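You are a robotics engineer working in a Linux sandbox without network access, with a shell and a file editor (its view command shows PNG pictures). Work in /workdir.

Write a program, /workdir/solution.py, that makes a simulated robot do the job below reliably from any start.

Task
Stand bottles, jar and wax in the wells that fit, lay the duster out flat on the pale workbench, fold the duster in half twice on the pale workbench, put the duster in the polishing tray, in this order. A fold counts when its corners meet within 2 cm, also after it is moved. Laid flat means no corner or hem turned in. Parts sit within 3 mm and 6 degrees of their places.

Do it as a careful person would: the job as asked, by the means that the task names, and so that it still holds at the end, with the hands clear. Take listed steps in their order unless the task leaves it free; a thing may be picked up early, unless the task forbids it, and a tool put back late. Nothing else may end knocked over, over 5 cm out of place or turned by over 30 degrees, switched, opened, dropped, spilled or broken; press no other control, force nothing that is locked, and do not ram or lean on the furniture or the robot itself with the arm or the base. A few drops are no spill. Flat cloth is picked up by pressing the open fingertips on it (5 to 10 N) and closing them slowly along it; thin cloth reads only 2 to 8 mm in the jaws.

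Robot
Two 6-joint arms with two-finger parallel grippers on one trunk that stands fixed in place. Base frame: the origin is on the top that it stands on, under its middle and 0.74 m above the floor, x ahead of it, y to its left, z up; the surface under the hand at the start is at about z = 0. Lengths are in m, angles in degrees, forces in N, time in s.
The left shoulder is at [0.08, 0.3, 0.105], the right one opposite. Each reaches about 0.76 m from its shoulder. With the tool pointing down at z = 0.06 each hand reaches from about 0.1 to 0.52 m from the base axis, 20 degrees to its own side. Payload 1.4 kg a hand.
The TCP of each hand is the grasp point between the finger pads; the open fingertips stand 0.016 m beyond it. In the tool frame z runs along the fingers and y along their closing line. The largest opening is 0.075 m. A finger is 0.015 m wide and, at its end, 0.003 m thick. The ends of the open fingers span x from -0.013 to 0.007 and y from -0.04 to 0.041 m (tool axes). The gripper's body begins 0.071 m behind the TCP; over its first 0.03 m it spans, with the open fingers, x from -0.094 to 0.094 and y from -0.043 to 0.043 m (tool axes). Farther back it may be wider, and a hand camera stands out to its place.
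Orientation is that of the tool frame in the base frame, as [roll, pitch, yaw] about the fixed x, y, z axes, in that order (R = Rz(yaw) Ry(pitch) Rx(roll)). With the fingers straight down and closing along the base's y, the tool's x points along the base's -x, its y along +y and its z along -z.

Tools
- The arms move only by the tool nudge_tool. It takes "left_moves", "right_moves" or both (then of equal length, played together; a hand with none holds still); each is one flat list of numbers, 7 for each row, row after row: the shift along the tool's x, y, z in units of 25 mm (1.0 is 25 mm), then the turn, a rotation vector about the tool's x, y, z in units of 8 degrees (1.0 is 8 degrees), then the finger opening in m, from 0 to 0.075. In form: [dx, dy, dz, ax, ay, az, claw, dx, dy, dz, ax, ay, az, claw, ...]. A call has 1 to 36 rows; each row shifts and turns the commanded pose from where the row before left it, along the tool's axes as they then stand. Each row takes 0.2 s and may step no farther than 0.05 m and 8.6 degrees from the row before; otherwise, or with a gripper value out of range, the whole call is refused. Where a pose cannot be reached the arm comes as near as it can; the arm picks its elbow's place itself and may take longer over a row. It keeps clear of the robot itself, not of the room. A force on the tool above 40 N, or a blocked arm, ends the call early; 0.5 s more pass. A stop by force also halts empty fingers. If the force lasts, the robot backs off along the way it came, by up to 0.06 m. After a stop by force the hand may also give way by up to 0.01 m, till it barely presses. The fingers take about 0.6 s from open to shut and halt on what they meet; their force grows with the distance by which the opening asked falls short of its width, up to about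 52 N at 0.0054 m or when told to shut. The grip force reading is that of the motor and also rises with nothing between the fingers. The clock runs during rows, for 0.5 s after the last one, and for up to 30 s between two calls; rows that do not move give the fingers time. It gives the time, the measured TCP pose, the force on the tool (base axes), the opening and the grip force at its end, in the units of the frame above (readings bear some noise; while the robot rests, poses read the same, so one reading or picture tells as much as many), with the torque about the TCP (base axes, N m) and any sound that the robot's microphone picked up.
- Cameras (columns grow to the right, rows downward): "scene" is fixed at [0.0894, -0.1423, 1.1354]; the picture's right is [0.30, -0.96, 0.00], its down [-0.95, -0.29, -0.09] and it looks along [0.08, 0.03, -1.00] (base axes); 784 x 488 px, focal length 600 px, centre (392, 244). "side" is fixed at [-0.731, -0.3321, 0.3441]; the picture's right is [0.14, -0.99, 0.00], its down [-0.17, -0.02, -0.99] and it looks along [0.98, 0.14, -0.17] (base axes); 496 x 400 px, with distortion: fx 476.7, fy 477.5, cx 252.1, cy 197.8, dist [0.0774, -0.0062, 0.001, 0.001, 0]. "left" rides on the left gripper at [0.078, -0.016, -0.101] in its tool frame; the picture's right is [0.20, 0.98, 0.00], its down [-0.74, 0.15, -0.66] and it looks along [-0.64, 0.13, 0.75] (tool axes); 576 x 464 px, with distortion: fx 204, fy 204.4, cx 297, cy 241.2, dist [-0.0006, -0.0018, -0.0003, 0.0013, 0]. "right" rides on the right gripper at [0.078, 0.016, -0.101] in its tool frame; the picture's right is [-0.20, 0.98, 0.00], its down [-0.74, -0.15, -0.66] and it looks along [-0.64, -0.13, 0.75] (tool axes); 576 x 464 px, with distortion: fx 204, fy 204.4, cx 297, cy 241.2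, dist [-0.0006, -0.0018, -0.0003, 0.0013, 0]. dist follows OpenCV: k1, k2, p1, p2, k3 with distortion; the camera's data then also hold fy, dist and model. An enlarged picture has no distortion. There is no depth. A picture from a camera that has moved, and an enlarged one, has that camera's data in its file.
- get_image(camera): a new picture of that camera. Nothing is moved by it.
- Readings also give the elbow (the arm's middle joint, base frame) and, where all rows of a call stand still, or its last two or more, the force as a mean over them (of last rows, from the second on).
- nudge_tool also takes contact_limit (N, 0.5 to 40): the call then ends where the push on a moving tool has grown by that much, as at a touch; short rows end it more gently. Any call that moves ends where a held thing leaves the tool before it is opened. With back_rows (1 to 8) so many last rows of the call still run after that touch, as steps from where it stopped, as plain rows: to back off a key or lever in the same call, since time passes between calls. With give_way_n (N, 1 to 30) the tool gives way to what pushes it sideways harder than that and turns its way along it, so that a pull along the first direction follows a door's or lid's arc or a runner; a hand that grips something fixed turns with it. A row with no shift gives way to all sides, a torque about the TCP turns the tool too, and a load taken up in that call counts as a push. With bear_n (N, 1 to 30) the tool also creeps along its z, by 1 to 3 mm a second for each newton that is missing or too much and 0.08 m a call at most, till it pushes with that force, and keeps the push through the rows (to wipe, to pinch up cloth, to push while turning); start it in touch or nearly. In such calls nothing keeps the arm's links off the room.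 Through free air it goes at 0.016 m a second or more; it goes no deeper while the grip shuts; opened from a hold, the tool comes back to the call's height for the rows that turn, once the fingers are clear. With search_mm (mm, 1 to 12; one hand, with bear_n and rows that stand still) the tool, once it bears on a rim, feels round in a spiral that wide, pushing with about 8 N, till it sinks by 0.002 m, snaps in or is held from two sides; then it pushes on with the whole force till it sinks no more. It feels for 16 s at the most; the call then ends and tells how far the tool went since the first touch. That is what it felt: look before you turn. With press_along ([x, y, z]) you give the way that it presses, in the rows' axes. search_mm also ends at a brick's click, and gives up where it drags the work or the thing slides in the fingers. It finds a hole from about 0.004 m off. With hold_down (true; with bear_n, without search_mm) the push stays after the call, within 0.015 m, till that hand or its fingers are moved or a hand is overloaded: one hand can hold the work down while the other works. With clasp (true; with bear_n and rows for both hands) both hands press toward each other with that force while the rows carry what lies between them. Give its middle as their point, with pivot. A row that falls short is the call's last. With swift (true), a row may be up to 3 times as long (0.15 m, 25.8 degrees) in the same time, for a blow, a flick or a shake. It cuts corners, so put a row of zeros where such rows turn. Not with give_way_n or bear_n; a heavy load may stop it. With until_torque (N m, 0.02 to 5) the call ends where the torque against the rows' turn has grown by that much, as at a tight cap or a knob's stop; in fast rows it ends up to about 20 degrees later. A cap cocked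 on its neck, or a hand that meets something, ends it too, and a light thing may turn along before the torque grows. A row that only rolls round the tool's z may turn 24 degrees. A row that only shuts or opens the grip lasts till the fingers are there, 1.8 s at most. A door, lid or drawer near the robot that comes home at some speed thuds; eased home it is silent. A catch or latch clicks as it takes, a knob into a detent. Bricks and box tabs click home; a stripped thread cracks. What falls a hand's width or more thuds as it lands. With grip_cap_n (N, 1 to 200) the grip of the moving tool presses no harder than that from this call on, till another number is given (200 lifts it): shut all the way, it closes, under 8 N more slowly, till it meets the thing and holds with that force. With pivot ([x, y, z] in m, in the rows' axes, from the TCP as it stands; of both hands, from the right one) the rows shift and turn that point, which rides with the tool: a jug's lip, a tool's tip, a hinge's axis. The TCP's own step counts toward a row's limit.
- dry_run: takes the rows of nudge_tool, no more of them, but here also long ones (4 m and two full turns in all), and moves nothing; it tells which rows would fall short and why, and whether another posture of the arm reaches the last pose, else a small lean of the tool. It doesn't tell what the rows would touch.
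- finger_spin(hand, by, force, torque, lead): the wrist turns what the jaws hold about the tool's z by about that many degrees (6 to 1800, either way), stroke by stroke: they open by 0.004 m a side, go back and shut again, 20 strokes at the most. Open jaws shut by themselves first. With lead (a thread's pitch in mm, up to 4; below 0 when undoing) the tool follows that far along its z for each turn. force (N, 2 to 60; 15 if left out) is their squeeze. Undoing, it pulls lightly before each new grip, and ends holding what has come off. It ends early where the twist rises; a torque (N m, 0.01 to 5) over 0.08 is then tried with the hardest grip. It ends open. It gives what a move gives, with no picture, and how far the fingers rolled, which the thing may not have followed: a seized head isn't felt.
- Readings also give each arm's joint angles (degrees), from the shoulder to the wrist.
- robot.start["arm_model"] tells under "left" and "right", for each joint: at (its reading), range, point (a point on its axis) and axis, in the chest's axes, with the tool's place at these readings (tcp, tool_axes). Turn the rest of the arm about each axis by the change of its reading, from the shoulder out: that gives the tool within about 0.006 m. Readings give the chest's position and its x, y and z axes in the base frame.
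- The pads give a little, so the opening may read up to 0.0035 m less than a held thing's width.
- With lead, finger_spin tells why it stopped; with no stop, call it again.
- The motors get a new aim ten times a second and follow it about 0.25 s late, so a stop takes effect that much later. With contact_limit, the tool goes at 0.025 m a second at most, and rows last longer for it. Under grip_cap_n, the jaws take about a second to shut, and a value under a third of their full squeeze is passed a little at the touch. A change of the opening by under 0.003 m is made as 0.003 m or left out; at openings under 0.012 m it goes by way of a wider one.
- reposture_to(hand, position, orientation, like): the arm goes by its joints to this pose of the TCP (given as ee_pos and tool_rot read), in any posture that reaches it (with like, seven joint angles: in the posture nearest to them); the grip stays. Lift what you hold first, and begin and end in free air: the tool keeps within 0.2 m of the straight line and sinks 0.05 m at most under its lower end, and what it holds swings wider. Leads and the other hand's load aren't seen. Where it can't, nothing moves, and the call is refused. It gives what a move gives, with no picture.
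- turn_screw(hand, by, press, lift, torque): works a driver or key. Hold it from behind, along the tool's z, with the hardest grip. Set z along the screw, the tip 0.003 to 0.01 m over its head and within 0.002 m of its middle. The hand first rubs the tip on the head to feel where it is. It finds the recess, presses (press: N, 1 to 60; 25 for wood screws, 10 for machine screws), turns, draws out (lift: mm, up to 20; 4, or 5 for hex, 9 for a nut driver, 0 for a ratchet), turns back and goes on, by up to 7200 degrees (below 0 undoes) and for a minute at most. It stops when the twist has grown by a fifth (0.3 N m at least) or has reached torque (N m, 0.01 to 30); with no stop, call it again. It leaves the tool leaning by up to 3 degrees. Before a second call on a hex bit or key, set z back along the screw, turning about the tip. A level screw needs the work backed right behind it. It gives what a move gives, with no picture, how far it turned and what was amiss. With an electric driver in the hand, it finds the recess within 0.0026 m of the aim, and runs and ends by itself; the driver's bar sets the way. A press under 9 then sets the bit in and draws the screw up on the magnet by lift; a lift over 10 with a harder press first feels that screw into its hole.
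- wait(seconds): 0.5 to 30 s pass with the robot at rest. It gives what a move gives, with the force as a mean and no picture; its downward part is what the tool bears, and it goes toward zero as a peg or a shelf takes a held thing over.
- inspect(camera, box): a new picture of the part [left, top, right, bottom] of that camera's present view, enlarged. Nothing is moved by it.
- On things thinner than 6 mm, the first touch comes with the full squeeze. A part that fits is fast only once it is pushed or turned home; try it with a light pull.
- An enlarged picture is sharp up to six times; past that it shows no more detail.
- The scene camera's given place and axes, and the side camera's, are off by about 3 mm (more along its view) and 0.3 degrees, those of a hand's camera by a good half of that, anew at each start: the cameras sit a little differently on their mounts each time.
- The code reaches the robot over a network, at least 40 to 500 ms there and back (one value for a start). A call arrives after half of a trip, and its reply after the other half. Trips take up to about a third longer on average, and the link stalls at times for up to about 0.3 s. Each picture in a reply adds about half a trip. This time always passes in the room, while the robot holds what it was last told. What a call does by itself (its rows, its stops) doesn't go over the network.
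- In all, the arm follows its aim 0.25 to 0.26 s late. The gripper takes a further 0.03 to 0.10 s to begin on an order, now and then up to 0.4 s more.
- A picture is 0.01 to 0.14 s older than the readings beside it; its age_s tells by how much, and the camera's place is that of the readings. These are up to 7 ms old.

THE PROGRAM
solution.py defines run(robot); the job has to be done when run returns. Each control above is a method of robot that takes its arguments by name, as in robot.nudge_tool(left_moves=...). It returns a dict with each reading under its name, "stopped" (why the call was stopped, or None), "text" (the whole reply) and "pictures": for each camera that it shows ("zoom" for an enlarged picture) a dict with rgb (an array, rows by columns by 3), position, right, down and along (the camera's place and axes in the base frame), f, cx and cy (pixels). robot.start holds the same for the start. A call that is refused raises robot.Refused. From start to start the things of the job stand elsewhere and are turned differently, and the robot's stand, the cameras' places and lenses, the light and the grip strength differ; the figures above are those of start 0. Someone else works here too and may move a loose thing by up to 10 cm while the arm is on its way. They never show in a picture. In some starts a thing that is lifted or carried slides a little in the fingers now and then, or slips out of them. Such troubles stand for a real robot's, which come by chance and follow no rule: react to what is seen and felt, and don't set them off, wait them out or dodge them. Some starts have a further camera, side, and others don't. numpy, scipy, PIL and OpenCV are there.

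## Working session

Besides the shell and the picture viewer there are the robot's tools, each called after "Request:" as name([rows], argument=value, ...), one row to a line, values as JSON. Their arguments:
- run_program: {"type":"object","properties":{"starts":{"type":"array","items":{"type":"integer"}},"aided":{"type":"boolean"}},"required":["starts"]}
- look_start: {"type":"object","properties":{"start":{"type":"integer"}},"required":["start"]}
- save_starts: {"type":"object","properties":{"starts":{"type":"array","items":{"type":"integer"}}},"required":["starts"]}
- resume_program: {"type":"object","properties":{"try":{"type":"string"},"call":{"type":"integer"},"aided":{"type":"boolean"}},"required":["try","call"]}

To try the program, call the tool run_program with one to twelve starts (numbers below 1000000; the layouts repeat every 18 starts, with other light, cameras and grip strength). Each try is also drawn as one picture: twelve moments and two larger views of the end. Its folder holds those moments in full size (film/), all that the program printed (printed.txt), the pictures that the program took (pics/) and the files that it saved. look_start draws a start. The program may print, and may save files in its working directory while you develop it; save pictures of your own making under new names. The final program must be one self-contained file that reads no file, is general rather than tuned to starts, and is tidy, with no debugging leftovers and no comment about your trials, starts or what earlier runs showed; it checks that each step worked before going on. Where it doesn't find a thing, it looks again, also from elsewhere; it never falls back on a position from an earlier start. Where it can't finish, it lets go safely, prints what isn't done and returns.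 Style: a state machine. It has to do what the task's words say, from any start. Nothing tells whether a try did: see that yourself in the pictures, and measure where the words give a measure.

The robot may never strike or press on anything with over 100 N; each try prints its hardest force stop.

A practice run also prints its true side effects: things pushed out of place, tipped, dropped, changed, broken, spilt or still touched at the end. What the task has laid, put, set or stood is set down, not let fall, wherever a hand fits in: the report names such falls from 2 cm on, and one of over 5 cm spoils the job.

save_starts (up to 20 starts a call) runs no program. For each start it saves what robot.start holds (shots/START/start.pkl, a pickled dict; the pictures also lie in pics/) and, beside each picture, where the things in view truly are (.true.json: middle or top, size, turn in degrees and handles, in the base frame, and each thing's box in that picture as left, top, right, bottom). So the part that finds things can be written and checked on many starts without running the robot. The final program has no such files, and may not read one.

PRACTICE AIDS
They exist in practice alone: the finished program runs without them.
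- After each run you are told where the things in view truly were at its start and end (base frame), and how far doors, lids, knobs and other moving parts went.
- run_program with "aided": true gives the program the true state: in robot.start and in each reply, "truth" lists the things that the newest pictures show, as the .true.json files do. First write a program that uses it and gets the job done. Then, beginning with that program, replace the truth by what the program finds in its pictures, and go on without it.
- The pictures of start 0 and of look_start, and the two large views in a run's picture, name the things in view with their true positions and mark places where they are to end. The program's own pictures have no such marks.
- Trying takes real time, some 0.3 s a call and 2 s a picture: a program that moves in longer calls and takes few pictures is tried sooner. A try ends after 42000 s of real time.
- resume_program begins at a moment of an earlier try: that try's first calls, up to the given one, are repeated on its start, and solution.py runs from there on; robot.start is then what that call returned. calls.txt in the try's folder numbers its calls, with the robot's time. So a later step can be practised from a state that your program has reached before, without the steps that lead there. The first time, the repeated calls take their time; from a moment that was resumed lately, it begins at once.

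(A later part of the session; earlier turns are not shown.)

View /workdir/view/m.png

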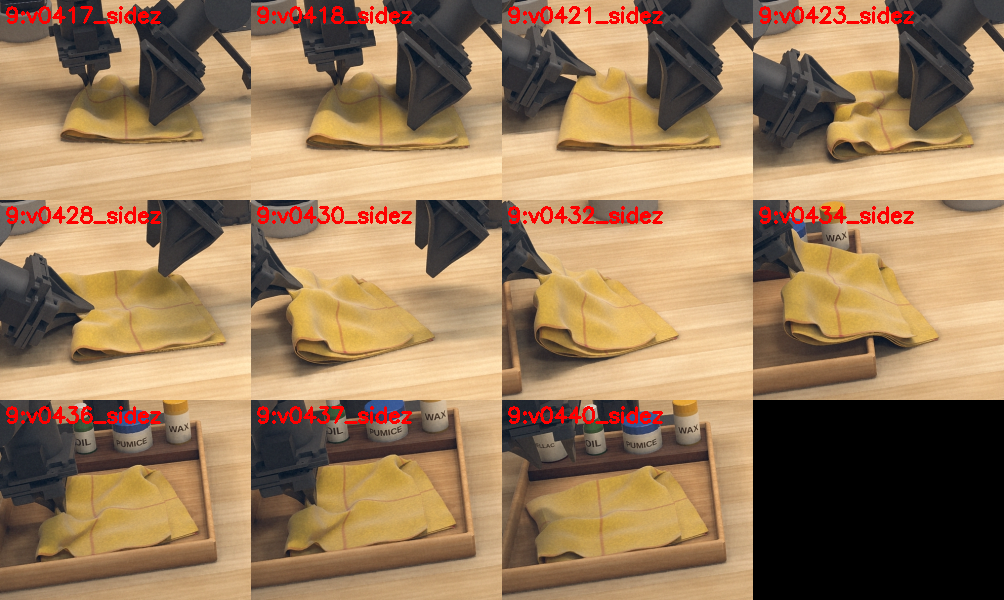

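```bash
cd /workdir; wc -l parts/*.py; cat parts/85_fold.py
```

```text
   162 parts/10_base.py
   275 parts/20_arm.py
   330 parts/30_tray.py
   246 parts/40_room.py
   123 parts/50_slide.py
   176 parts/55_wells.py
   192 parts/60_cloth.py
   191 parts/70_hands.py
   205 parts/80_spread.py
   390 parts/85_fold.py
   157 parts/90_job.py
  2447 total
# ------------------------------------------- folding the duster and putting it away

HALF, HEM_DEPTH, HEM_STEP, TWO_LAYERS = SIDE / 2, 0.032, 0.002, 0.0015
STRIP_X, STRIP_END, FOLD_EDGE_Y = 0.215, (0.345, 0.07), 0.05
SCOOP_TILT, BITE_TILT, SCOOP_WIDTH, SCOOP_DEPTH, HEM_INSET = 69, 60, 0.04, 0.021, 0.013
RIDGE_DEPTH, RIDGE_LEAN, SCOOP_INSET, JAMMED = 0.067, 44, 0.006, 0.005
FOLD_DEPTH, FOUR_LAYERS, WIPING = 0.047, 0.0015, 0.019
ROLLING, STEADY, DRAWING, FREE, FIXED = (3, 4, 14), (2, 6, 4), (2, 6, 10), (10, 10, 10), (0.01, 0.01, 0.01)


def is_flat(outline):
    return outline.share > 0.92 and Sheet(outline).fits(SIDE, SIDE, 0.012, 0.012, 0.009)


def is_strip(outline, rumpled=0.0):
    return Sheet(outline).fits(SIDE, HALF, 0.012 + rumpled, 0.007 + rumpled / 4, 0.009 + rumpled / 2)


def is_packet(outline):
    return Sheet(outline).fits(HALF, HALF, 0.022, 0.012, 0.016)


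class End:
    """The side of the folded duster that lies toward the tray: its corners, and the ways along it and into the cloth."""

    def __init__(self, outline, side, corners=None):
        corners = Sheet(outline).corners if corners is None else np.array(corners)
        self.inner, self.outer = sorted(corners[np.argsort(side * corners[:, 1])[:2]], key=lambda corner: corner[0])
        self.outline, self.along = outline, unit(self.outer - self.inner)
        self.yaw = heading(self.along)
        self.inward = side * toward(self.yaw + 90)

    def wall(self):
        """Points of the upright plane through the end, near the outer corner: by their inset, then by their height."""
        feet = self.outer - np.arange(-0.012, 0.1, 0.0005)[:, None] * self.along
        return np.dstack(np.broadcast_arrays(feet[:, :1], feet[:, 1:], np.arange(-0.028, 0.04, 0.0005)))

    def tunnel(self, cam):
        """What a hand picture shows of a tunnel near the outer corner: the place of its mouth, that corner, and its height."""
        wall = self.wall()
        heights, yellow = wall[0, :, 2], tints(sample(cam["rgb"], project(cam, wall)), 1.0)[2]
        wood, weave = np.median(yellow[:10]), np.median(yellow[-80:, -30:])
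        cloth = ndimage.binary_opening(yellow - np.minimum.accumulate(yellow, 1) > (weave - wood) / 4, np.ones((3, 1)))
        span = np.flatnonzero(cloth[:, heights < 0.03].any(1) & (yellow > (weave + wood) / 2).any(1))
        if len(span) < 100:
            return self.outer, self.outer, 0.0
        edge = ndimage.uniform_filter1d(ndimage.median_filter(heights[cloth[span].argmax(1)], 7), 11)
        sides = np.array([np.minimum.accumulate(edge), np.minimum.accumulate(edge[::-1])[::-1]])
        clear = edge - sides.max(0)
        k = int(np.median(np.flatnonzero(clear >= 0.6 * clear.max())))
        level, places = sides[:, k].min(), wall[span[[k, 0]], 0, :2]
        return *(places + (level - 0.001) * (places - cam["position"][:2]) / (cam["position"][2] - level)), clear.max()

    def floor(self, tip):
        """Points of the bench below a raised corner and before it: by their inset, then by their way back."""
        insets, back = np.meshgrid(np.arange(0, 0.05, 0.0005), np.arange(0.008, 0.06, 0.0005), indexing="ij")
        return vec(tip[:2], 0.002) - insets[..., None] * vec(self.along, 0) - back[..., None] * vec(self.inward, 0)

    def layer_left(self, cam, tip):
        """Whether a hand picture shows cloth on the bench below the raised corner."""
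        yellow = tints(sample(cam["rgb"], project(cam, self.floor(tip))), 1.0)[2]
        return (yellow[:32, :20] > np.percentile(yellow[:, -20:], 85) + 0.08).mean() > 0.3


class Wish:
    """Where a hand's fingertips are to be, and the tool axes liked there.

    Give tells how readily the hand turns away from these: about the vertical, the closing line and the tool's x.
    """

    def __init__(self, arm, place, R, width=0.0, give=ROLLING):
        self.arm, self.place, self.R, self.width, self.give = arm, place, R, width, np.array(give, float)

    def pitched(self, angle):
        """The turns that swing the fingertips outward by about that angle."""
        turn = self.R.T @ vec(toward(self.arm.bearing(self.place) - 90), 0) * angle
        return vec(0, turn[1], turn[0]) / self.give * (self.give > 1)

    def pose(self, turns):
        a, b, c = turns * self.give
        R = rot_z(a) @ self.R @ rot_y(b) @ rot_x(c)
        return self.place - R @ FINGERTIP, R


def grant(room, stations):
    """For each station's wishes, the nearest poses that the arms can take side by side."""
    def lacks(wishes, turns):
        parts, balls = [], []
        for wish, own in zip(wishes, turns.reshape(-1, 3)):
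            q = wish.arm.joints_for(*wish.pose(own))
            gap = room.clearance(wish.arm, q, wish.width, touching=True, others=False)
            parts += [6 - np.minimum(q - JOINT_LOW, JOINT_HIGH - q), 7 - 1000 * gap]
            balls.append(wish.arm.spheres(q, wish.width))
        return np.maximum(vec(*parts, 32 - 1000 * ball_gap(*balls) if len(balls) == 2 else 0), 0)

    def best(wishes, firsts):
        fits = [least_squares(lambda x: vec(x - 5, 3 * lacks(wishes, x - 5)), first + 5, max_nfev=60, xtol=1e-4, ftol=1e-3)
                for first in firsts]
        return min(fits, key=lambda fit: fit.cost).x - 5

    course, turns, random = [], None, np.random.default_rng(0)
    for wishes in stations:
        if turns is not None:
            turns = best(wishes, [turns])
        if turns is None or lacks(wishes, turns).max() > 1:
            turns = best(wishes, [vec(*(wish.pitched(angle) for wish in wishes)) + random.normal(0, 1, 3 * len(wishes))
                                  for angle in range(0, 81, 8)])
        if lacks(wishes, turns).max() > 3:
            raise Setback(f"the hands cannot get to {np.round(wishes[0].place, 2)}")
        course.append([wish.pose(own) for wish, own in zip(wishes, turns.reshape(-1, 3))])
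    return course


class Folder:
    """Folds the duster by lifting it along the line of the fold and laying it down, and draws it into the tray."""

    def __init__(self, hands):
        self.hands, self.room, self.rig = hands, hands.room, hands.rig
        self.side = self.room.open_side
        self.near, self.far = self.rig.arms[::self.side]
        self.ridges = itertools.cycle(((0.014, 0.053), (0.016, 0.05), (0.012, 0.051)))

    def fold_sheet(self, outline):
        """The first fold: it leaves a strip that lies across the robot's front with its open edge away."""
        hands, arms = self.hands, self.rig.arms
        right, left = Sheet(outline).ends(vec(0, 1))
        along = unit(left - right)
        spots = outline.on_check_line(left - 0.015 * along, -along), outline.on_check_line(right + 0.015 * along, along)
        turn, span = heading(spots[0] - spots[1]) - 90, dist(*spots) + 0.004
        pinches = hands.together(*(hands.pinches(arm, spot, turn - 90 * arm.side, PINCH) for arm, spot in zip(arms, spots)))
        if pinches is None:
            raise Setback("the middles of the duster's sides are out of reach")
        hands.take(pinches)
        hands.carry(arms, [bar(np.mean(spots, 0), 0.19, span, (-90, 90), turn)], 0.02)
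        stations = (0.29, 0.19), (0.3, 0.16), (0.12, 0.07), (0.05, 0.025), (0, 0.008)
        hands.carry(arms, [bar(vec(STRIP_X + x, 0.025 * self.side), z, span, (-90, 90)) for x, z in stations])
        hands.let_go(arms, 0.02)

    def come_over(self, pinch):
        """Bring a hand over its spot, from the side if the other already holds the cloth and has to tilt away."""
        arm, other = pinch.arm, self.rig.other(pinch.arm)
        approach, neighbour = [(0, 0.065)], []
        if other.holding:
            place = vec(other.tip()[:2], 0.02)
            aside = grant(self.room, [[Wish(other, place, other.aimed()[1]),
                                       Wish(arm, vec(pinch.spot, 0.012), pinch.R, pinch.width, FIXED)]])[0][0]
            other.follow([aside], step=0.015)
            other.settle(*aside)
            approach, neighbour = [(0, 0.05), (0.03, 0.07), (0.08, 0.09)], [Wish(other, place, aside[1], give=FIXED)]
        wishes = [Wish(arm, vec(pinch.spot + [0, arm.side * y], z), pinch.R, pinch.width, FREE) for y, z in approach]
        first, *rest = [poses[0] for poses in grant(self.room, [[wish, *neighbour] for wish in wishes])[::-1]]
        self.room.travel(arm, arm.joints_for(*first), pinch.width)
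        if rest and arm.follow(rest, step=0.015):
            raise Setback(f"the {arm.name} hand met something on its way")

    def hem_pinch(self, arm, end, place, depth=HEM_DEPTH):
        """The upright pinch that has one finger on the bench and one on the cloth, and gathers the edge toward that."""
        width = depth + 0.009
        spot = end.outline.edge_from(place, end.inward) + (depth - width / 2) * end.inward
        for lean in sorted(range(-12, 13, 3), key=abs):
            pinch = Pinch(arm, spot, end.yaw, lean, width, end.inward * width / 2, HEM_STEP)
            if slack(arm.joints_for(*pinch.pose(0.022))) > 3:
                return pinch
        raise Setback(f"the {arm.name} hand cannot stand upright on the duster")

    def grip_hem(self, pinch):
        arm = pinch.arm
        if arm.follow([pinch.pose(0.02)], step=0.015):
            raise Setback("the fingers met something on their way down")
        arm.settle(*pinch.pose(0.02))
        arm.follow([pinch.pose(0.009)], step=0.008)
        self.hands.stroke([pinch], closing(pinch.width, pace=0.0031, dwell=2), 8)
        self.hands.clamp([pinch], 0.014)

    def raise_ridge(self, end):
        """Stroke the open edge inward so that both layers stand up in a ridge, and hold that, leaning away from the end."""
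        inset, width = next(self.ridges)
        spot = end.outline.edge_from(end.outer + RIDGE_DEPTH * end.inward, -end.along) - (inset + OPEN / 2) * end.along
        pinches = [Pinch(self.near, spot, end.yaw - 90 * self.side, lean, OPEN, -OPEN / 2 * end.along) for lean in np.linspace(0, RIDGE_LEAN, 9)]
        self.hands.come_down(pinches[:1])
        self.hands.stroke(pinches[:1], closing(OPEN, width, 0.0033, 2), 8)
        self.pin([(pinch, width) for pinch in pinches])
        return pinches[-1]

    def pin(self, steps):
        """Keep bearing on the cloth while a hand goes through these pinches and openings, and afterwards."""
        (pinches, widths), arm = zip(*steps, *steps[-1:] * 2), steps[0][0].arm
        (p, R), rock = arm.aimed(), 0.004 * np.sin(np.radians([pinch.lean for pinch in pinches]))
        heights = (p + R @ FINGERTIP)[2] + rock - rock[0]
        path = [arm.joints_for(*pinch.pose(z, 1 - width / OPEN)) for pinch, z, width in zip(pinches, heights, widths)]
        arm.play(path, widths, bear_n=6, press_along=downward(pinches), hold_down=True)
        arm.holding = True

    def smooth_ridge(self, pinch):
        self.pin([(pinch, width) for width in np.linspace(pinch.arm.width, OPEN, 8)])

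    def unpin(self, pinch):
        pinch.arm.follow([pinch.pose(z) for z in (0.03, 0.08)], step=0.015)
        pinch.arm.holding = False

    def spatula(self, end, place, depth, z, width=SCOOP_WIDTH, tilt=SCOOP_TILT):
        """The tilted pose whose lower fingertip lies at a height, so deep in the cloth from a place on its end."""
        R = upright(end.yaw) @ rot_x(-tilt * self.side)
        return vec(place + depth * end.inward, z) + np.sign(R[2, 1]) * R[:, 1] * width / 2 - R @ FINGERTIP, R

    def face(self, end, place):
        self.room.travel(self.far, self.far.joints_for(*self.spatula(end, place, -0.035, 0.03, tilt=BITE_TILT)), SCOOP_WIDTH)

    def stoop(self, end, place):
        """Bring the tilted hand's lower fingertip down to the bench, just short of the cloth."""
        low = self.spatula(end, place, -0.014, 0.0035)
        self.far.follow([self.spatula(end, place, -0.02, 0.014, tilt=BITE_TILT), low], step=0.012)
        self.far.settle(*low)

    def scoop(self, end):
        """Slip a finger under a ridge, smooth that again, slide the finger out to the open corner, and take both layers there."""
        arm, ridge = self.far, self.raise_ridge(end)
        self.face(end, end.outer + 0.01 * end.along)
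        mouth, corner, height = end.tunnel(hand_close_up(self.rig, arm, end.wall().reshape(-1, 3)))
        if height < 0.007:
            self.smooth_ridge(ridge)
            self.unpin(ridge)
            raise Setback("the corner's two layers did not stand up")
        self.stoop(end, mouth)
        arm.follow([self.spatula(end, mouth, 0.012, 0.0035)], step=0.006)
        self.smooth_ridge(ridge)
        place = corner + ((end.outer - corner) @ end.along - SCOOP_INSET - 0.006) * end.along
        arm.follow([self.spatula(end, place, SCOOP_DEPTH, 0.005)], step=0.004)
        self.mark("in")
        self.bite(end, place, SCOOP_DEPTH, 0.006, SCOOP_TILT)
        self.unpin(ridge)
        arm.follow([self.spatula(end, place, SCOOP_DEPTH, 0.03, 0, BITE_TILT)], step=0.01, grip_cap_n=200)
        arm.holding = True
        self.mark("shut")
        tip = arm.tip()
        if arm.reading("width") <= TWO_LAYERS or end.layer_left(hand_close_up(self.rig, arm, end.floor(tip).reshape(-1, 3)), tip):
            self.put_back(end, place, SCOOP_DEPTH)
            raise Setback("the fingers did not get both layers")

    def bite(self, end, place, depth, z, tilt):
        """Close the tilted hand on its lower finger."""
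        arm, widths = self.far, vec(np.arange(SCOOP_WIDTH - 0.005, 0.0125, -0.005), 0, 0, 0)
        tilts = np.interp(widths, (0.01, SCOOP_WIDTH), (BITE_TILT, tilt))
        arm.play([arm.joints_for(*self.spatula(end, place, depth, z + 0.17 * (SCOOP_WIDTH - width), width, tilt))
                  for width, tilt in zip(widths, tilts)], widths)
        arm.hold(rows=2, grip_cap_n=40)

    def put_back(self, end, place, depth):
        """Lay down what the tilted hand holds, and draw its finger out."""
        arm = self.far
        arm.follow([self.spatula(end, place, depth, 0.008, 0, BITE_TILT)], step=0.01)
        arm.follow([self.spatula(end, place, depth, 0.005, 0.02, BITE_TILT)] * 3, width=0.02)
        arm.follow([self.spatula(end, place, *at, 0.02, BITE_TILT) for at in ((-0.02, 0.005), (-0.03, 0.05))], step=0.01)
        arm.holding = False

    def mark(self, tag):
        pass

    def release(self, arms, course):
        """Open the fingers a little while moving on, so that they wipe the held edge flat."""
        paths = lines(arms, course, 0.006, 7.5)
        self.rig.play(arms, paths, np.minimum(0.013 + 0.01 * np.arange(len(paths[0])), WIPING))
        for arm in arms:
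            arm.holding = False

    def holding_end(self, grips, stations):
        """The poses of both hands for stations of the held end of the strip.

        A grip is how far from the open corner a hand holds the cloth, along the end and into the strip. A station
        is the place of that corner, the end's heading, the slope down which the cloth runs, the opening, and the hands' rolls.
        """
        def wish(arm, corner, yaw, slope, width, rolls):
            inset, depth = grips[arm]
            run = vec(np.cos(np.radians(slope)) * self.side * toward(yaw + 90), -np.sin(np.radians(slope)))
            return Wish(arm, corner - vec(inset * toward(yaw), 0) + depth * run, upright(yaw) @ rot_x(self.side * rolls[arm is self.far]),
                        width, STEADY if arm is self.far else ROLLING)

        return grant(self.room, [[wish(arm, *station) for arm in self.rig.arms] for station in stations])

    def lying_corner(self, expected, inward, views):
        """A corner of the strip that opens toward a heading, the heading of the strip's end there, and the outline that shows it.

        A view is an arm, for its hand camera, or None for the scene camera.
        """
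        low, high = expected - [0.1, 0.13], expected + [0.08, 0.13]
        for arm in views:
            cam = hand_picture(self.rig, arm) if arm else self.rig.close_up("scene", self.rig.scene, patch(low, high))
            outline = outline_in(self.room, cam, low, high)
            for tip in outline.tips() if outline else ():
                if dist(tip.place, expected) < 0.05 and abs(wrap(tip.inward - inward)) < 25:
                    flanks = [outline.rim[(tip.index + way * np.arange(5, 55)) % len(outline.rim)] for way in (1, -1)]
                    edge = min(flanks, key=lambda flank: flank[:, 0].std())
                    return tip.place, wrap(heading(np.linalg.svd(edge - edge.mean(0))[2][1]), 180), outline
        return expected, 0.0, None

    def take_end(self, end):
        """Take the strip's end by both corners; gives that end as it then lies, and where on it the hands hold."""
        self.scoop(end)
        self.come_over(self.hem_pinch(self.near, end, end.inner + HEM_INSET * end.along))
        inner, _, outline = self.lying_corner(end.inner, end.yaw + 45 * self.side, (self.near, None))
        if outline is None:
            raise Setback("the strip's closed corner is not to be seen")
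        depth = SCOOP_DEPTH + 0.002
        end = End(outline, self.side, [inner, self.far.tip()[:2] + SCOOP_INSET * end.along - depth * end.inward])
        hem = self.hem_pinch(self.near, end, inner + HEM_INSET * end.along)
        self.grip_hem(hem)
        if self.near.reading("width") > JAMMED:
            self.hands.undo([hem])
            raise Setback("the hem rolled up in the fingers")
        return end, {self.far: (SCOOP_INSET, depth), self.near: ((end.outer - hem.end) @ end.along + 0.003, HEM_DEPTH)}

    def fold_strip(self, outline):
        """The second fold: draw one end of the strip up toward the tray, and lay it back on the other end."""
        hands, arms, side = self.hands, self.rig.arms, self.side
        end, grips = self.take_end(End(outline, side))
        (x, y), top = end.outer, -0.19 * side
        lift = self.holding_end(grips, [(vec(x, y + (top - y) * share, z), end.yaw * (1 - share), slope, 0, rolls) for share, z, slope, rolls in (
            (0.02, 0.04, 15, (0, -55)), (0.2, 0.08, 30, (10, -45)), (0.5, 0.13, 40, (20, -35)), (0.8, 0.165, 50, (30, -20)), (1, 0.18, 55, (40, -10)))])
        hands.run(arms, lines(arms, lift + lift[-1:] * 2, 0.015, 7.5))
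        self.mark("raised")
        corner, yaw, _ = self.lying_corner(vec(x, top + 0.26 * side), -135 * side, (None, self.far))
        ahead = side * toward(yaw + 90)
        lay = [(0.004 - z, z, 90, 0) for z in (0.176, 0.135, 0.095, 0.058)] + [(-0.008, 0.027, 150, 0), (0, 0.012, 180, 0)]
        leave = [(run, z, 180, WIPING) for run, z in ((0.011, 0.012), (0.045, 0.01), (0.06, 0.055))]
        course = self.holding_end(grips, [(vec(corner + run * ahead, z), yaw, slope, width, (45, 0)) for run, z, slope, width in lay + leave])
        hands.run(arms, lines(arms, course[:-3], 0.011, 7.5))
        self.release(arms, course[-3:])

    def align(self, outline, anchor, goal, yaw, lead):
        """Slide the folded duster under one hand until it lies square with a point of it at a goal; tells whether it had to.

        The hand presses up to a lead ahead of the middle, so that it draws the cloth more than it pushes it.
        """
        skew = End(outline, self.side).yaw
        if abs(goal - anchor).max() < 0.015 and abs(skew) < 6:
            return False
        spot = outline.middle + [0, np.clip(0.4 * (goal - anchor)[1], -lead, lead)]
        way = goal + rot_z(-skew)[:2, :2] @ (spot - anchor) - spot
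        pinch = next(self.hands.pinches(self.near, spot, yaw + skew, OPEN, way, -skew), None)
        if pinch is None:
            raise Setback("the folded duster is out of reach")
        self.hands.push([pinch])
        return True

    def align_strip(self, outline):
        return self.align(outline, End(outline, self.side).outer, vec(STRIP_END) * [1, self.side], -90 * self.side, 0.07)

    def align_packet(self, outline):
        """Bring the packet's fold beside the tray's free floor."""
        goal = vec(self.room.tray.to_base(vec(FREE_FLOOR, 0))[0], FOLD_EDGE_Y * self.side)
        return self.align(outline, Sheet(outline).ends(vec(0, self.side))[0], goal, 0, 0.0)

    def take_fold(self, fold, middle):
        """Turn the packet's fold up by its closed corner, and take it by its faces with the other hand."""
        near, far = self.near, self.far
        hem = self.hem_pinch(near, fold, fold.inner + 0.023 * fold.along, FOLD_DEPTH)
        aslant = attitude(fold.yaw, 15) @ rot_x(30 * self.side)
        up, away = grant(self.room, [[Wish(near, vec(hem.end, z), aslant, 0, STEADY)] for z in (0.04, 0.1)])
        self.come_over(hem)
        self.grip_hem(hem)
        self.hands.run([near], lines([near], [up], 0.01, 7.5))
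        self.face(fold, middle)
        far.follow([self.spatula(fold, middle, depth, 0.008, tilt=BITE_TILT) for depth in (0, FOLD_DEPTH)], step=0.01)
        self.mark("in")
        self.bite(fold, middle, FOLD_DEPTH, 0.008, BITE_TILT)
        far.hold(grip_cap_n=200)
        near.hold(0.03, 3)
        near.holding, far.holding = False, True
        near.follow(away, step=0.015)
        self.mark("shut")
        if far.reading("width") <= FOUR_LAYERS:
            self.put_back(fold, middle, FOLD_DEPTH)
            raise Setback("the fingers did not get all four layers")

    def draw_into_tray(self, outline):
        """Take the packet by its fold, draw it over the rim, and lay it on the tray's floor."""
        arm, side, fold = self.far, self.side, End(outline, self.side)
        middle = outline.edge_from((fold.inner + fold.outer) / 2 + 0.006 * fold.along, fold.inward)
        x, y = self.room.tray.to_base(vec(FREE_FLOOR, 0))[:2] * [1, side] + [0.006, 0]
        draw = [(0.2, 0.065, -45), (0.12, 0.075, -38), (0.03, 0.07, -22), (-0.025, 0.05, -10), (-0.048, 0.03, -5), (-0.056, 0.02, -5)]
        leave = [(-0.06, 0.045, -5), (-0.062, 0.09, -5)]
        first = Wish(arm, vec(middle + 0.02 * fold.inward, 0.045), upright(fold.yaw) @ rot_x(-55 * side), 0, DRAWING)
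        course = grant(self.room, [[first]] + [[Wish(arm, vec(x, (y + run) * side, z), upright(0) @ rot_x(roll * side), 0.035, DRAWING)]
                                               for run, z, roll in draw + leave])
        self.take_fold(fold, middle)
        self.hands.run([arm], lines([arm], course[:-2], 0.015, 7.5))
        self.mark("drawn")
        arm.hold(0.035, 3)
        arm.holding = False
        self.rig.follow([arm], course[-2:], step=0.015)
```

```bash
cd /workdir; cat parts/90_job.py; cat dev/w.py
```

```text
# ------------------------------------------------------------ the state machine

class Job:
    """The states of the job; each does one step, checks what it finds, and names the state that follows."""

    def __init__(self, robot):
        self.rig, self.tray = Rig(robot), Tray(make_containers())
        self.room = Room(self.rig, self.tray)
        self.hands = Hands(self.room)
        self.spreader = self.folder = self.home = None

    def look(self, aside=0.0):
        ys = sorted((y + aside) * self.room.open_side for y in (-0.17, 0.37))
        return see_duster(self.room, (0.1, ys[0]), (min(self.room.front, 0.56), ys[1]))

    def survey(self):
        rig, room, tray = self.rig, self.room, self.tray
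        scene = rig.picture("scene")
        room.survey(scene)
        if tray.find(scene) < 0.3:
            room.clear_view(patch((0.1, -0.25), (0.55, 0.25)))
            raise Setback("the tray is not to be seen")
        tray.find_containers(scene)
        find_containers(room)
        self.home = vec(tray.middle, tray.yaw)
        return "calibrate"

    def calibrate(self):
        for arm in self.rig.arms:
            if not arm.calibrated:
                find_tray(self.room)
                calibrate(self.room, arm)
        return "stand_containers"

    def stand_containers(self):
        find_containers(self.room)
        if all(map(self.tray.seated, self.tray.containers)):
            return "park_tray"
        errand = next_errand(self.room)
        if errand:
            errand.run()
        else:
            slide_tray(self.room, vec(0.28, 0, self.tray.yaw + 20 * (dist(self.tray.middle, (0.28, 0)) < 0.02)))
        return "stand_containers"

    def park_tray(self):
        room, tray = self.room, self.tray
        if not room.open_side:
            room.open_side = 1 if search_duster(room).middle[1] > 0 else -1
            self.spreader, self.folder = Spreader(self.hands), Folder(self.hands)
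        find_tray(room)
        slide_tray(room, vec(0.28, -0.295 * room.open_side, tray.yaw + wrap(90 - tray.yaw, 180)))
        return "fetch_duster"

    def fetch_duster(self):
        rim = search_duster(self.room).rim
        if abs(rim[:, 1].mean() - self.spreader.centre_y) > 0.17:
            self.spreader.toss(see_duster(self.room, rim.min(0) - 0.02, rim.max(0) + 0.02, level=0.015))
        return "spread_duster"

    def spread_duster(self):
        outline = self.look()
        if abs(outline.rim[:, 1].mean() - self.spreader.centre_y) > 0.22:
            return "fetch_duster"
        if is_flat(outline):
            return "fold_once"
        self.spreader.step(outline)
        return "spread_duster"

    def fold_once(self):
        outline = self.look()
        if not is_flat(outline):
            return "spread_duster"
        self.folder.fold_sheet(outline)
        return "check_strip"

    def check_strip(self):
        outline = self.look()
        if not is_strip(outline):
            return "spread_duster"
        self.folder.align_strip(outline)
        return "fold_again"

    def fold_again(self):
        outline = self.look(0.06)
        if not is_strip(outline, 0.012):
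            return "spread_duster"
        if self.folder.align_strip(outline):
            return "fold_again"
        self.folder.fold_strip(outline)
        return "stow_duster"

    def stow_duster(self):
        outline = self.look()
        if self.tray.gap(outline.middle[None]).min() == 0:
            return "return_tray"
        if not is_packet(outline):
            return "spread_duster"
        if self.folder.align_packet(outline):
            return "stow_duster"
        self.folder.draw_into_tray(outline)
        return "return_tray"

    def return_tray(self):
        room, tray = self.room, self.tray
        find_containers(room)
        outline = see_duster(room, tray.outline().min(0)[:2], tray.outline().max(0)[:2], level=FLOOR + 0.004)
        tray.cloth = tray.to_local(np.column_stack([outline.rim, 0 * outline.rim[:, 0]]))[:, :2]
        if not is_packet(outline) or (abs(tray.cloth) > TRAY_INNER + 0.002).any():
            return "park_tray"
        if dist(tray.middle, self.home[:2]) > 0.02 or abs(wrap(tray.yaw - self.home[2])) > 6:
            slide_tray(room, self.home, 0.015)
            return "return_tray"
        return "done" if all(map(tray.seated, tray.containers)) else "stand_containers"

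    def let_go(self):
        """Bring what the hands hold down to the bench, open them, and raise them."""
        rig, held = self.rig, self.hands.holders()
        if held and max(arm.tip()[2] for arm in held) > 0.05:
            middle = np.mean([arm.tip()[:2] for arm in held], 0)
            way = np.clip(middle, (0.2, -0.1), (0.33, 0.1)) - middle
            with contextlib.suppress(Setback):
                self.hands.carry(held, [[vec(arm.tip()[:2] + way, 0.04, *arm.attitude) for arm in held]])
            with contextlib.suppress(Setback):
                rig.rise(held, 0.04 - min(arm.tip()[2] for arm in held), contact_limit=15)
        low = [arm for arm in rig.arms if arm in held or arm.tip()[2] < 0.04]
        if low:
            with contextlib.suppress(Setback):
                self.hands.let_go(low)


# For each state: how often it may be entered, and what is not done if the job ends there.
STATES = {"survey": (3, "nothing is done"),
          "calibrate": (4, "nothing is done"),
          "stand_containers": (16, "the containers are not all in their wells"),
          "park_tray": (8, "the duster is not laid flat, folded or put away"),
          "fetch_duster": (12, "the duster is not laid flat, folded or put away"),
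          "spread_duster": (40, "the duster is not laid flat, folded or put away"),
          "fold_once": (8, "the duster is not folded or put away"),
          "check_strip": (12, "the duster is not folded twice or put away"),
          "fold_again": (20, "the duster is not folded twice or put away"),
          "stow_duster": (16, "the duster is not in the tray"),
          "return_tray": (10, "the tray is not back in its place")}


def run(robot):
    job, state, entered = Job(robot), "survey", dict.fromkeys(STATES, 0)
    while state != "done":
        entered[state] += 1
        if entered[state] > STATES[state][0]:
            print("Not finished:", STATES[state][1])
            return
        try:
            state = getattr(job, state)()
        except (Setback, robot.Refused) as trouble:
            print(f"{state}: {trouble}")
            job.let_go()
"""dev wrapper round the real program: logs, overlays, checkpoints"""
from h import *
import core
from core import *
import traceback
class G: rec=None; job=None; t0=time.time(); stop=None; minutes=1e9
def log(*a):
    with open('log.txt','a') as f: print(G.rec.n if G.rec else '',*a,file=f)
def mm(a): return str(np.rint(1000*np.asarray(a,float)).astype(int).tolist()).replace(' ','')
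def corners():
    d=G.rec.truth.get('duster',{}); return np.array(d.get('own_corners',np.zeros((4,3))))
def gaps():
    C=corners(); return [int(1000*dist(C[i],C[j])) for i,j in itertools.combinations(range(4),2)]
class QuietRec(Rec):
    def __getattr__(s,name):
        if name.startswith('__'): raise AttributeError(name)
        def call(**k):
            rep=getattr(s.r,name)(**k); s.n+=1; s.note(rep); s.last=rep
            if s.save and name in('get_image','inspect'):
                c=list(rep['pictures'].values())[0]; f=f"v{s.n:04d}_{k['camera']}{'z' if name=='inspect' else ''}"
                cv2.imwrite(f+'.png',c['rgb'][...,::-1])
                json.dump({**{a:(b.tolist() if hasattr(b,'tolist') else b) for a,b in c.items() if a!='rgb'},'truth':rep.get('truth'),'r':s.readings},open(f+'.json','w'))
            if name in('nudge_tool','wait'):
                odd=[l for l in rep['text'].split('\n') if l.strip() and not l.startswith(('clock','left_','right_','chest','left joints','right joints','stops so far'))]
                odd=[l for l in odd if 'hardest press' not in l]
                if odd: log('   !',' | '.join(odd)[:260])
                s.readings={a:b for a,b in rep.items() if a.startswith(('left','right'))}
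            return rep
        return call
def wrap_fn(owner,name,after=None,before=None):
    f=getattr(owner,name)
    def g(*a,**k):
        if before: before(*a,**k)
        r=f(*a,**k)
        if after: after(r,*a,**k)
        return r
    g.__name__=name; setattr(owner,name,g)
def overlay(o,*a,**k):
    d=G.rec.truth.get('duster',{}); g=o.grid; im=o.rgb[::-1,::-1,::-1].copy()
    def uv(q): i=g.index(q); return (int(g.shape[1]-1-i[1]),int(g.shape[0]-1-i[0]))
    for k,q in enumerate(d.get('own_corners',[])): cv2.circle(im,uv(q),3,(255,0,0),1); cv2.putText(im,str(k),uv(q),0,0.5,(255,0,0),1)
    for t in o.tips(): cv2.line(im,uv(t.place),uv(t.place+0.02*toward(t.inward)),(0,0,255),1)
    try: s=Sheet(o); fit=f'{mm(s.lengths)} stray {1000*s.stray:.0f} {mm(s.corner_gaps)} whole {int(s.whole)}'
    except Exception as e: fit=repr(e)
    G.last=(f'o{G.rec.n:04d}.png',im,uv); cv2.imwrite(G.last[0],im)
    log('see',mm(corners()),d.get('lies_open'),'top',d.get('top_z'),'share %.2f'%o.share,fit,gaps())
def note_take(H,P,*a,**k):
    C=corners(); log('take',[(p.arm.name[0],mm(p.spot),int(p.yaw),p.lean,'c%d:%d'%(np.linalg.norm(C[:,:2]-p.spot,axis=1).argmin(),1000*np.linalg.norm(C[:,:2]-p.spot,axis=1).min())) for p in P])
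    if hasattr(G,'last'):
        f,im,uv=G.last
        for p in P:
            a,b=(uv(p.spot+k*p.width/2*toward(p.yaw+90)) for k in(1,-1)); cv2.line(im,a,b,(0,150,0) if p.arm.side>0 else (150,0,150),2)
        cv2.imwrite(f,im)
def install():
    wrap_fn(core,'see_duster',overlay)
    wrap_fn(Hands,'take',lambda r,H,P,*a,**k:log('  widths',[p.arm.reading('width') for p in P]),note_take)
    wrap_fn(Spreader,'lay_outward',before=lambda s,p:log('  outward span %.3f turn %d'%(p.span,p.turn)))
    wrap_fn(Spreader,'lay_inward',before=lambda s,p,*g:log('  inward',*g,'span %.3f turn %d'%(p.span,p.turn)))
    wrap_fn(Errand,'run',before=lambda e:log('errand',e.thing.name,e.arm.name,e.lean,np.round(e.yaws),len(e.stops)))
    wrap_fn(Errand,'insert',lambda r,e:log('  insert',r,mm(e.arm.pose()[0]-e.pose(e.room.tray.well(e.thing),0)[0]),e.arm.reading('width')))
    wrap_fn(Container,'fit_top',lambda r,t,cam,l,top:log('  top',mm(r[0]-top[:2]),'%.2f'%r[1]) if cam['position'][2]<0.5 else 0)
    wrap_fn(core,'find_containers',lambda r,room:log('wells',[mm((t.foot-room.tray.well(t))[:2]) for t in room.tray.containers],mm(room.tray.middle),'%.0f'%room.tray.yaw))
    wrap_fn(core,'slide_tray',lambda r,room,g,*a:log('slid',mm(room.tray.middle),'%.0f'%room.tray.yaw,'front %.3f'%room.front))
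    def peek(tag):
        def f(r,F,*a,**k):
            rig=F.rig; at=np.mean([a.tip() for a in rig.arms if a.tip()[2]<0.25 and (a.holding or a is F.far)] or [F.far.tip()],0)
            pts=np.array([vec(at[:2]+[a*.13,b*.13],z) for a in(-1,1) for b in(-1,1) for z in(0,at[2]+0.03)])
            if 'side' in G.rec.start['pictures']: rig.close_up('side',G.rec.start['pictures']['side'],pts)
            else: rig.close_up('scene',rig.scene,pts)
            log(' ',tag,[a.reading('width') for a in rig.arms],[mm(a.tip()) for a in rig.arms],mm(corners()),gaps())
        return f
    wrap_fn(Folder,'grip_hem',peek('hem'))
    def mark(F,tag):
        if tag in('before','in','traced','shut'):
            F.far.hold(); G.rec.inspect(camera=F.far.name,box=[180,110,420,290]); C=corners(); k=np.argsort(np.linalg.norm(C-F.far.tip(),axis=1))[:2]
            log('   ',tag,[float(a.reading('width')) for a in F.rig.arms],mm(F.far.tip()),mm(C),'tool',mm((C[k]-F.far.tip())@F.far.pose()[1]),'d',mm(dist(*C[k])),max(gaps()))
            if tag in('before','shut') and 'side' in G.rec.start['pictures']: F.rig.close_up('side',G.rec.start['pictures']['side'],np.array([vec(F.far.tip()[:2]+[a*.06,F.side*b],z) for a in(-1,1) for b in(-.03,.15) for z in(0,.06)]))
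        else: peek(tag)(0,F)
    Folder.mark=mark
    wrap_fn(End,'tunnel',lambda r,e,cam:log('  tunnel',mm(r[0]),'corner',mm(r[1]),'h',mm(r[2]),'outer',mm(e.outer),mm(corners())))
    wrap_fn(Folder,'lying_corner',lambda r,F,e,*a:log('  lying',r[2] is not None,mm(r[0]),'%.1f'%r[1],'expected',mm(e),mm(corners())))
    wrap_fn(Folder,'release',peek('released'),lambda F,*a:peek('laid')(0,F))
    wrap_fn(Hands,'push',before=lambda H,P:log('push',[(mm(p.spot),mm(p.drift[:2]),p.yaw,p.lean) for p in P]))
    wrap_fn(Spreader,'wipe',before=lambda s,p:log('wipe',p.arm.name[0],mm(p.spot),mm(p.end),int(p.yaw),p.lean))
    wrap_fn(Hands,'undo',before=lambda H,P:log('  undo',[float(p.arm.reading('width')) for p in P]))
    wrap_fn(Hands,'clamp',before=lambda H,P,l:log('  stroked',[float(p.arm.reading('width')) for p in P],[mm(p.arm.tip()) for p in P]))
    wrap_fn(Spreader,'toss',before=lambda *a:log('toss'))
    for name in STATES:
        def make(name,f=getattr(Job,name)):
            def g(job):
                G.job=job; rec=job.rig.robot; job.rig.robot=None
                pickle.dump((job,name,rec.n,rec.truth),open(f'ck{rec.n:04d}.pkl','wb')); job.rig.robot=rec
                log('==',name,'t=%.0f wall %.0f cpu %.0f'%(rec.clock,time.time()-G.t0,time.process_time()))
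                if name==G.stop or time.time()-G.t0>60*G.minutes and name in('spread_duster','park_tray','fetch_duster','stand_containers'): return 'done'
                try: return f(job)
                except Exception as e:
                    log('  XX',repr(e),'<',' < '.join(fr.name for fr in traceback.extract_tb(e.__traceback__)[::-1] if fr.name!='g')); raise
            g.__name__=name; return g
        setattr(Job,name,make(name))
def fresh(robot,stop=None,minutes=1e9,**limits):
    G.minutes=minutes
    for k,v in limits.items(): STATES[k]=(v,STATES[k][1])
    G.rec=QuietRec(robot); G.stop=stop; install(); core.run(G.rec); log('end')
def load_job(robot,run,n):
    job,name,n,tr=pickle.load(open(f'/workdir/runs/{run}/ck{n:04d}.pkl','rb')); G.rec=job.rig.robot=QuietRec(robot,n); G.rec.truth=tr; G.job=job
    return job,name
def go(job,state,stop=None,**limits):
    """the program's own loop from a state on"""
    G.stop=stop; entered=dict.fromkeys(STATES,0)
    while state!='done':
        entered[state]+=1
        if entered[state]>limits.get(state,STATES[state][0]): log('limit',state); break
        try: state=getattr(job,state)()
        except (Setback,G.rec.r.Refused) as t: job.let_go()
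    log('end')
```

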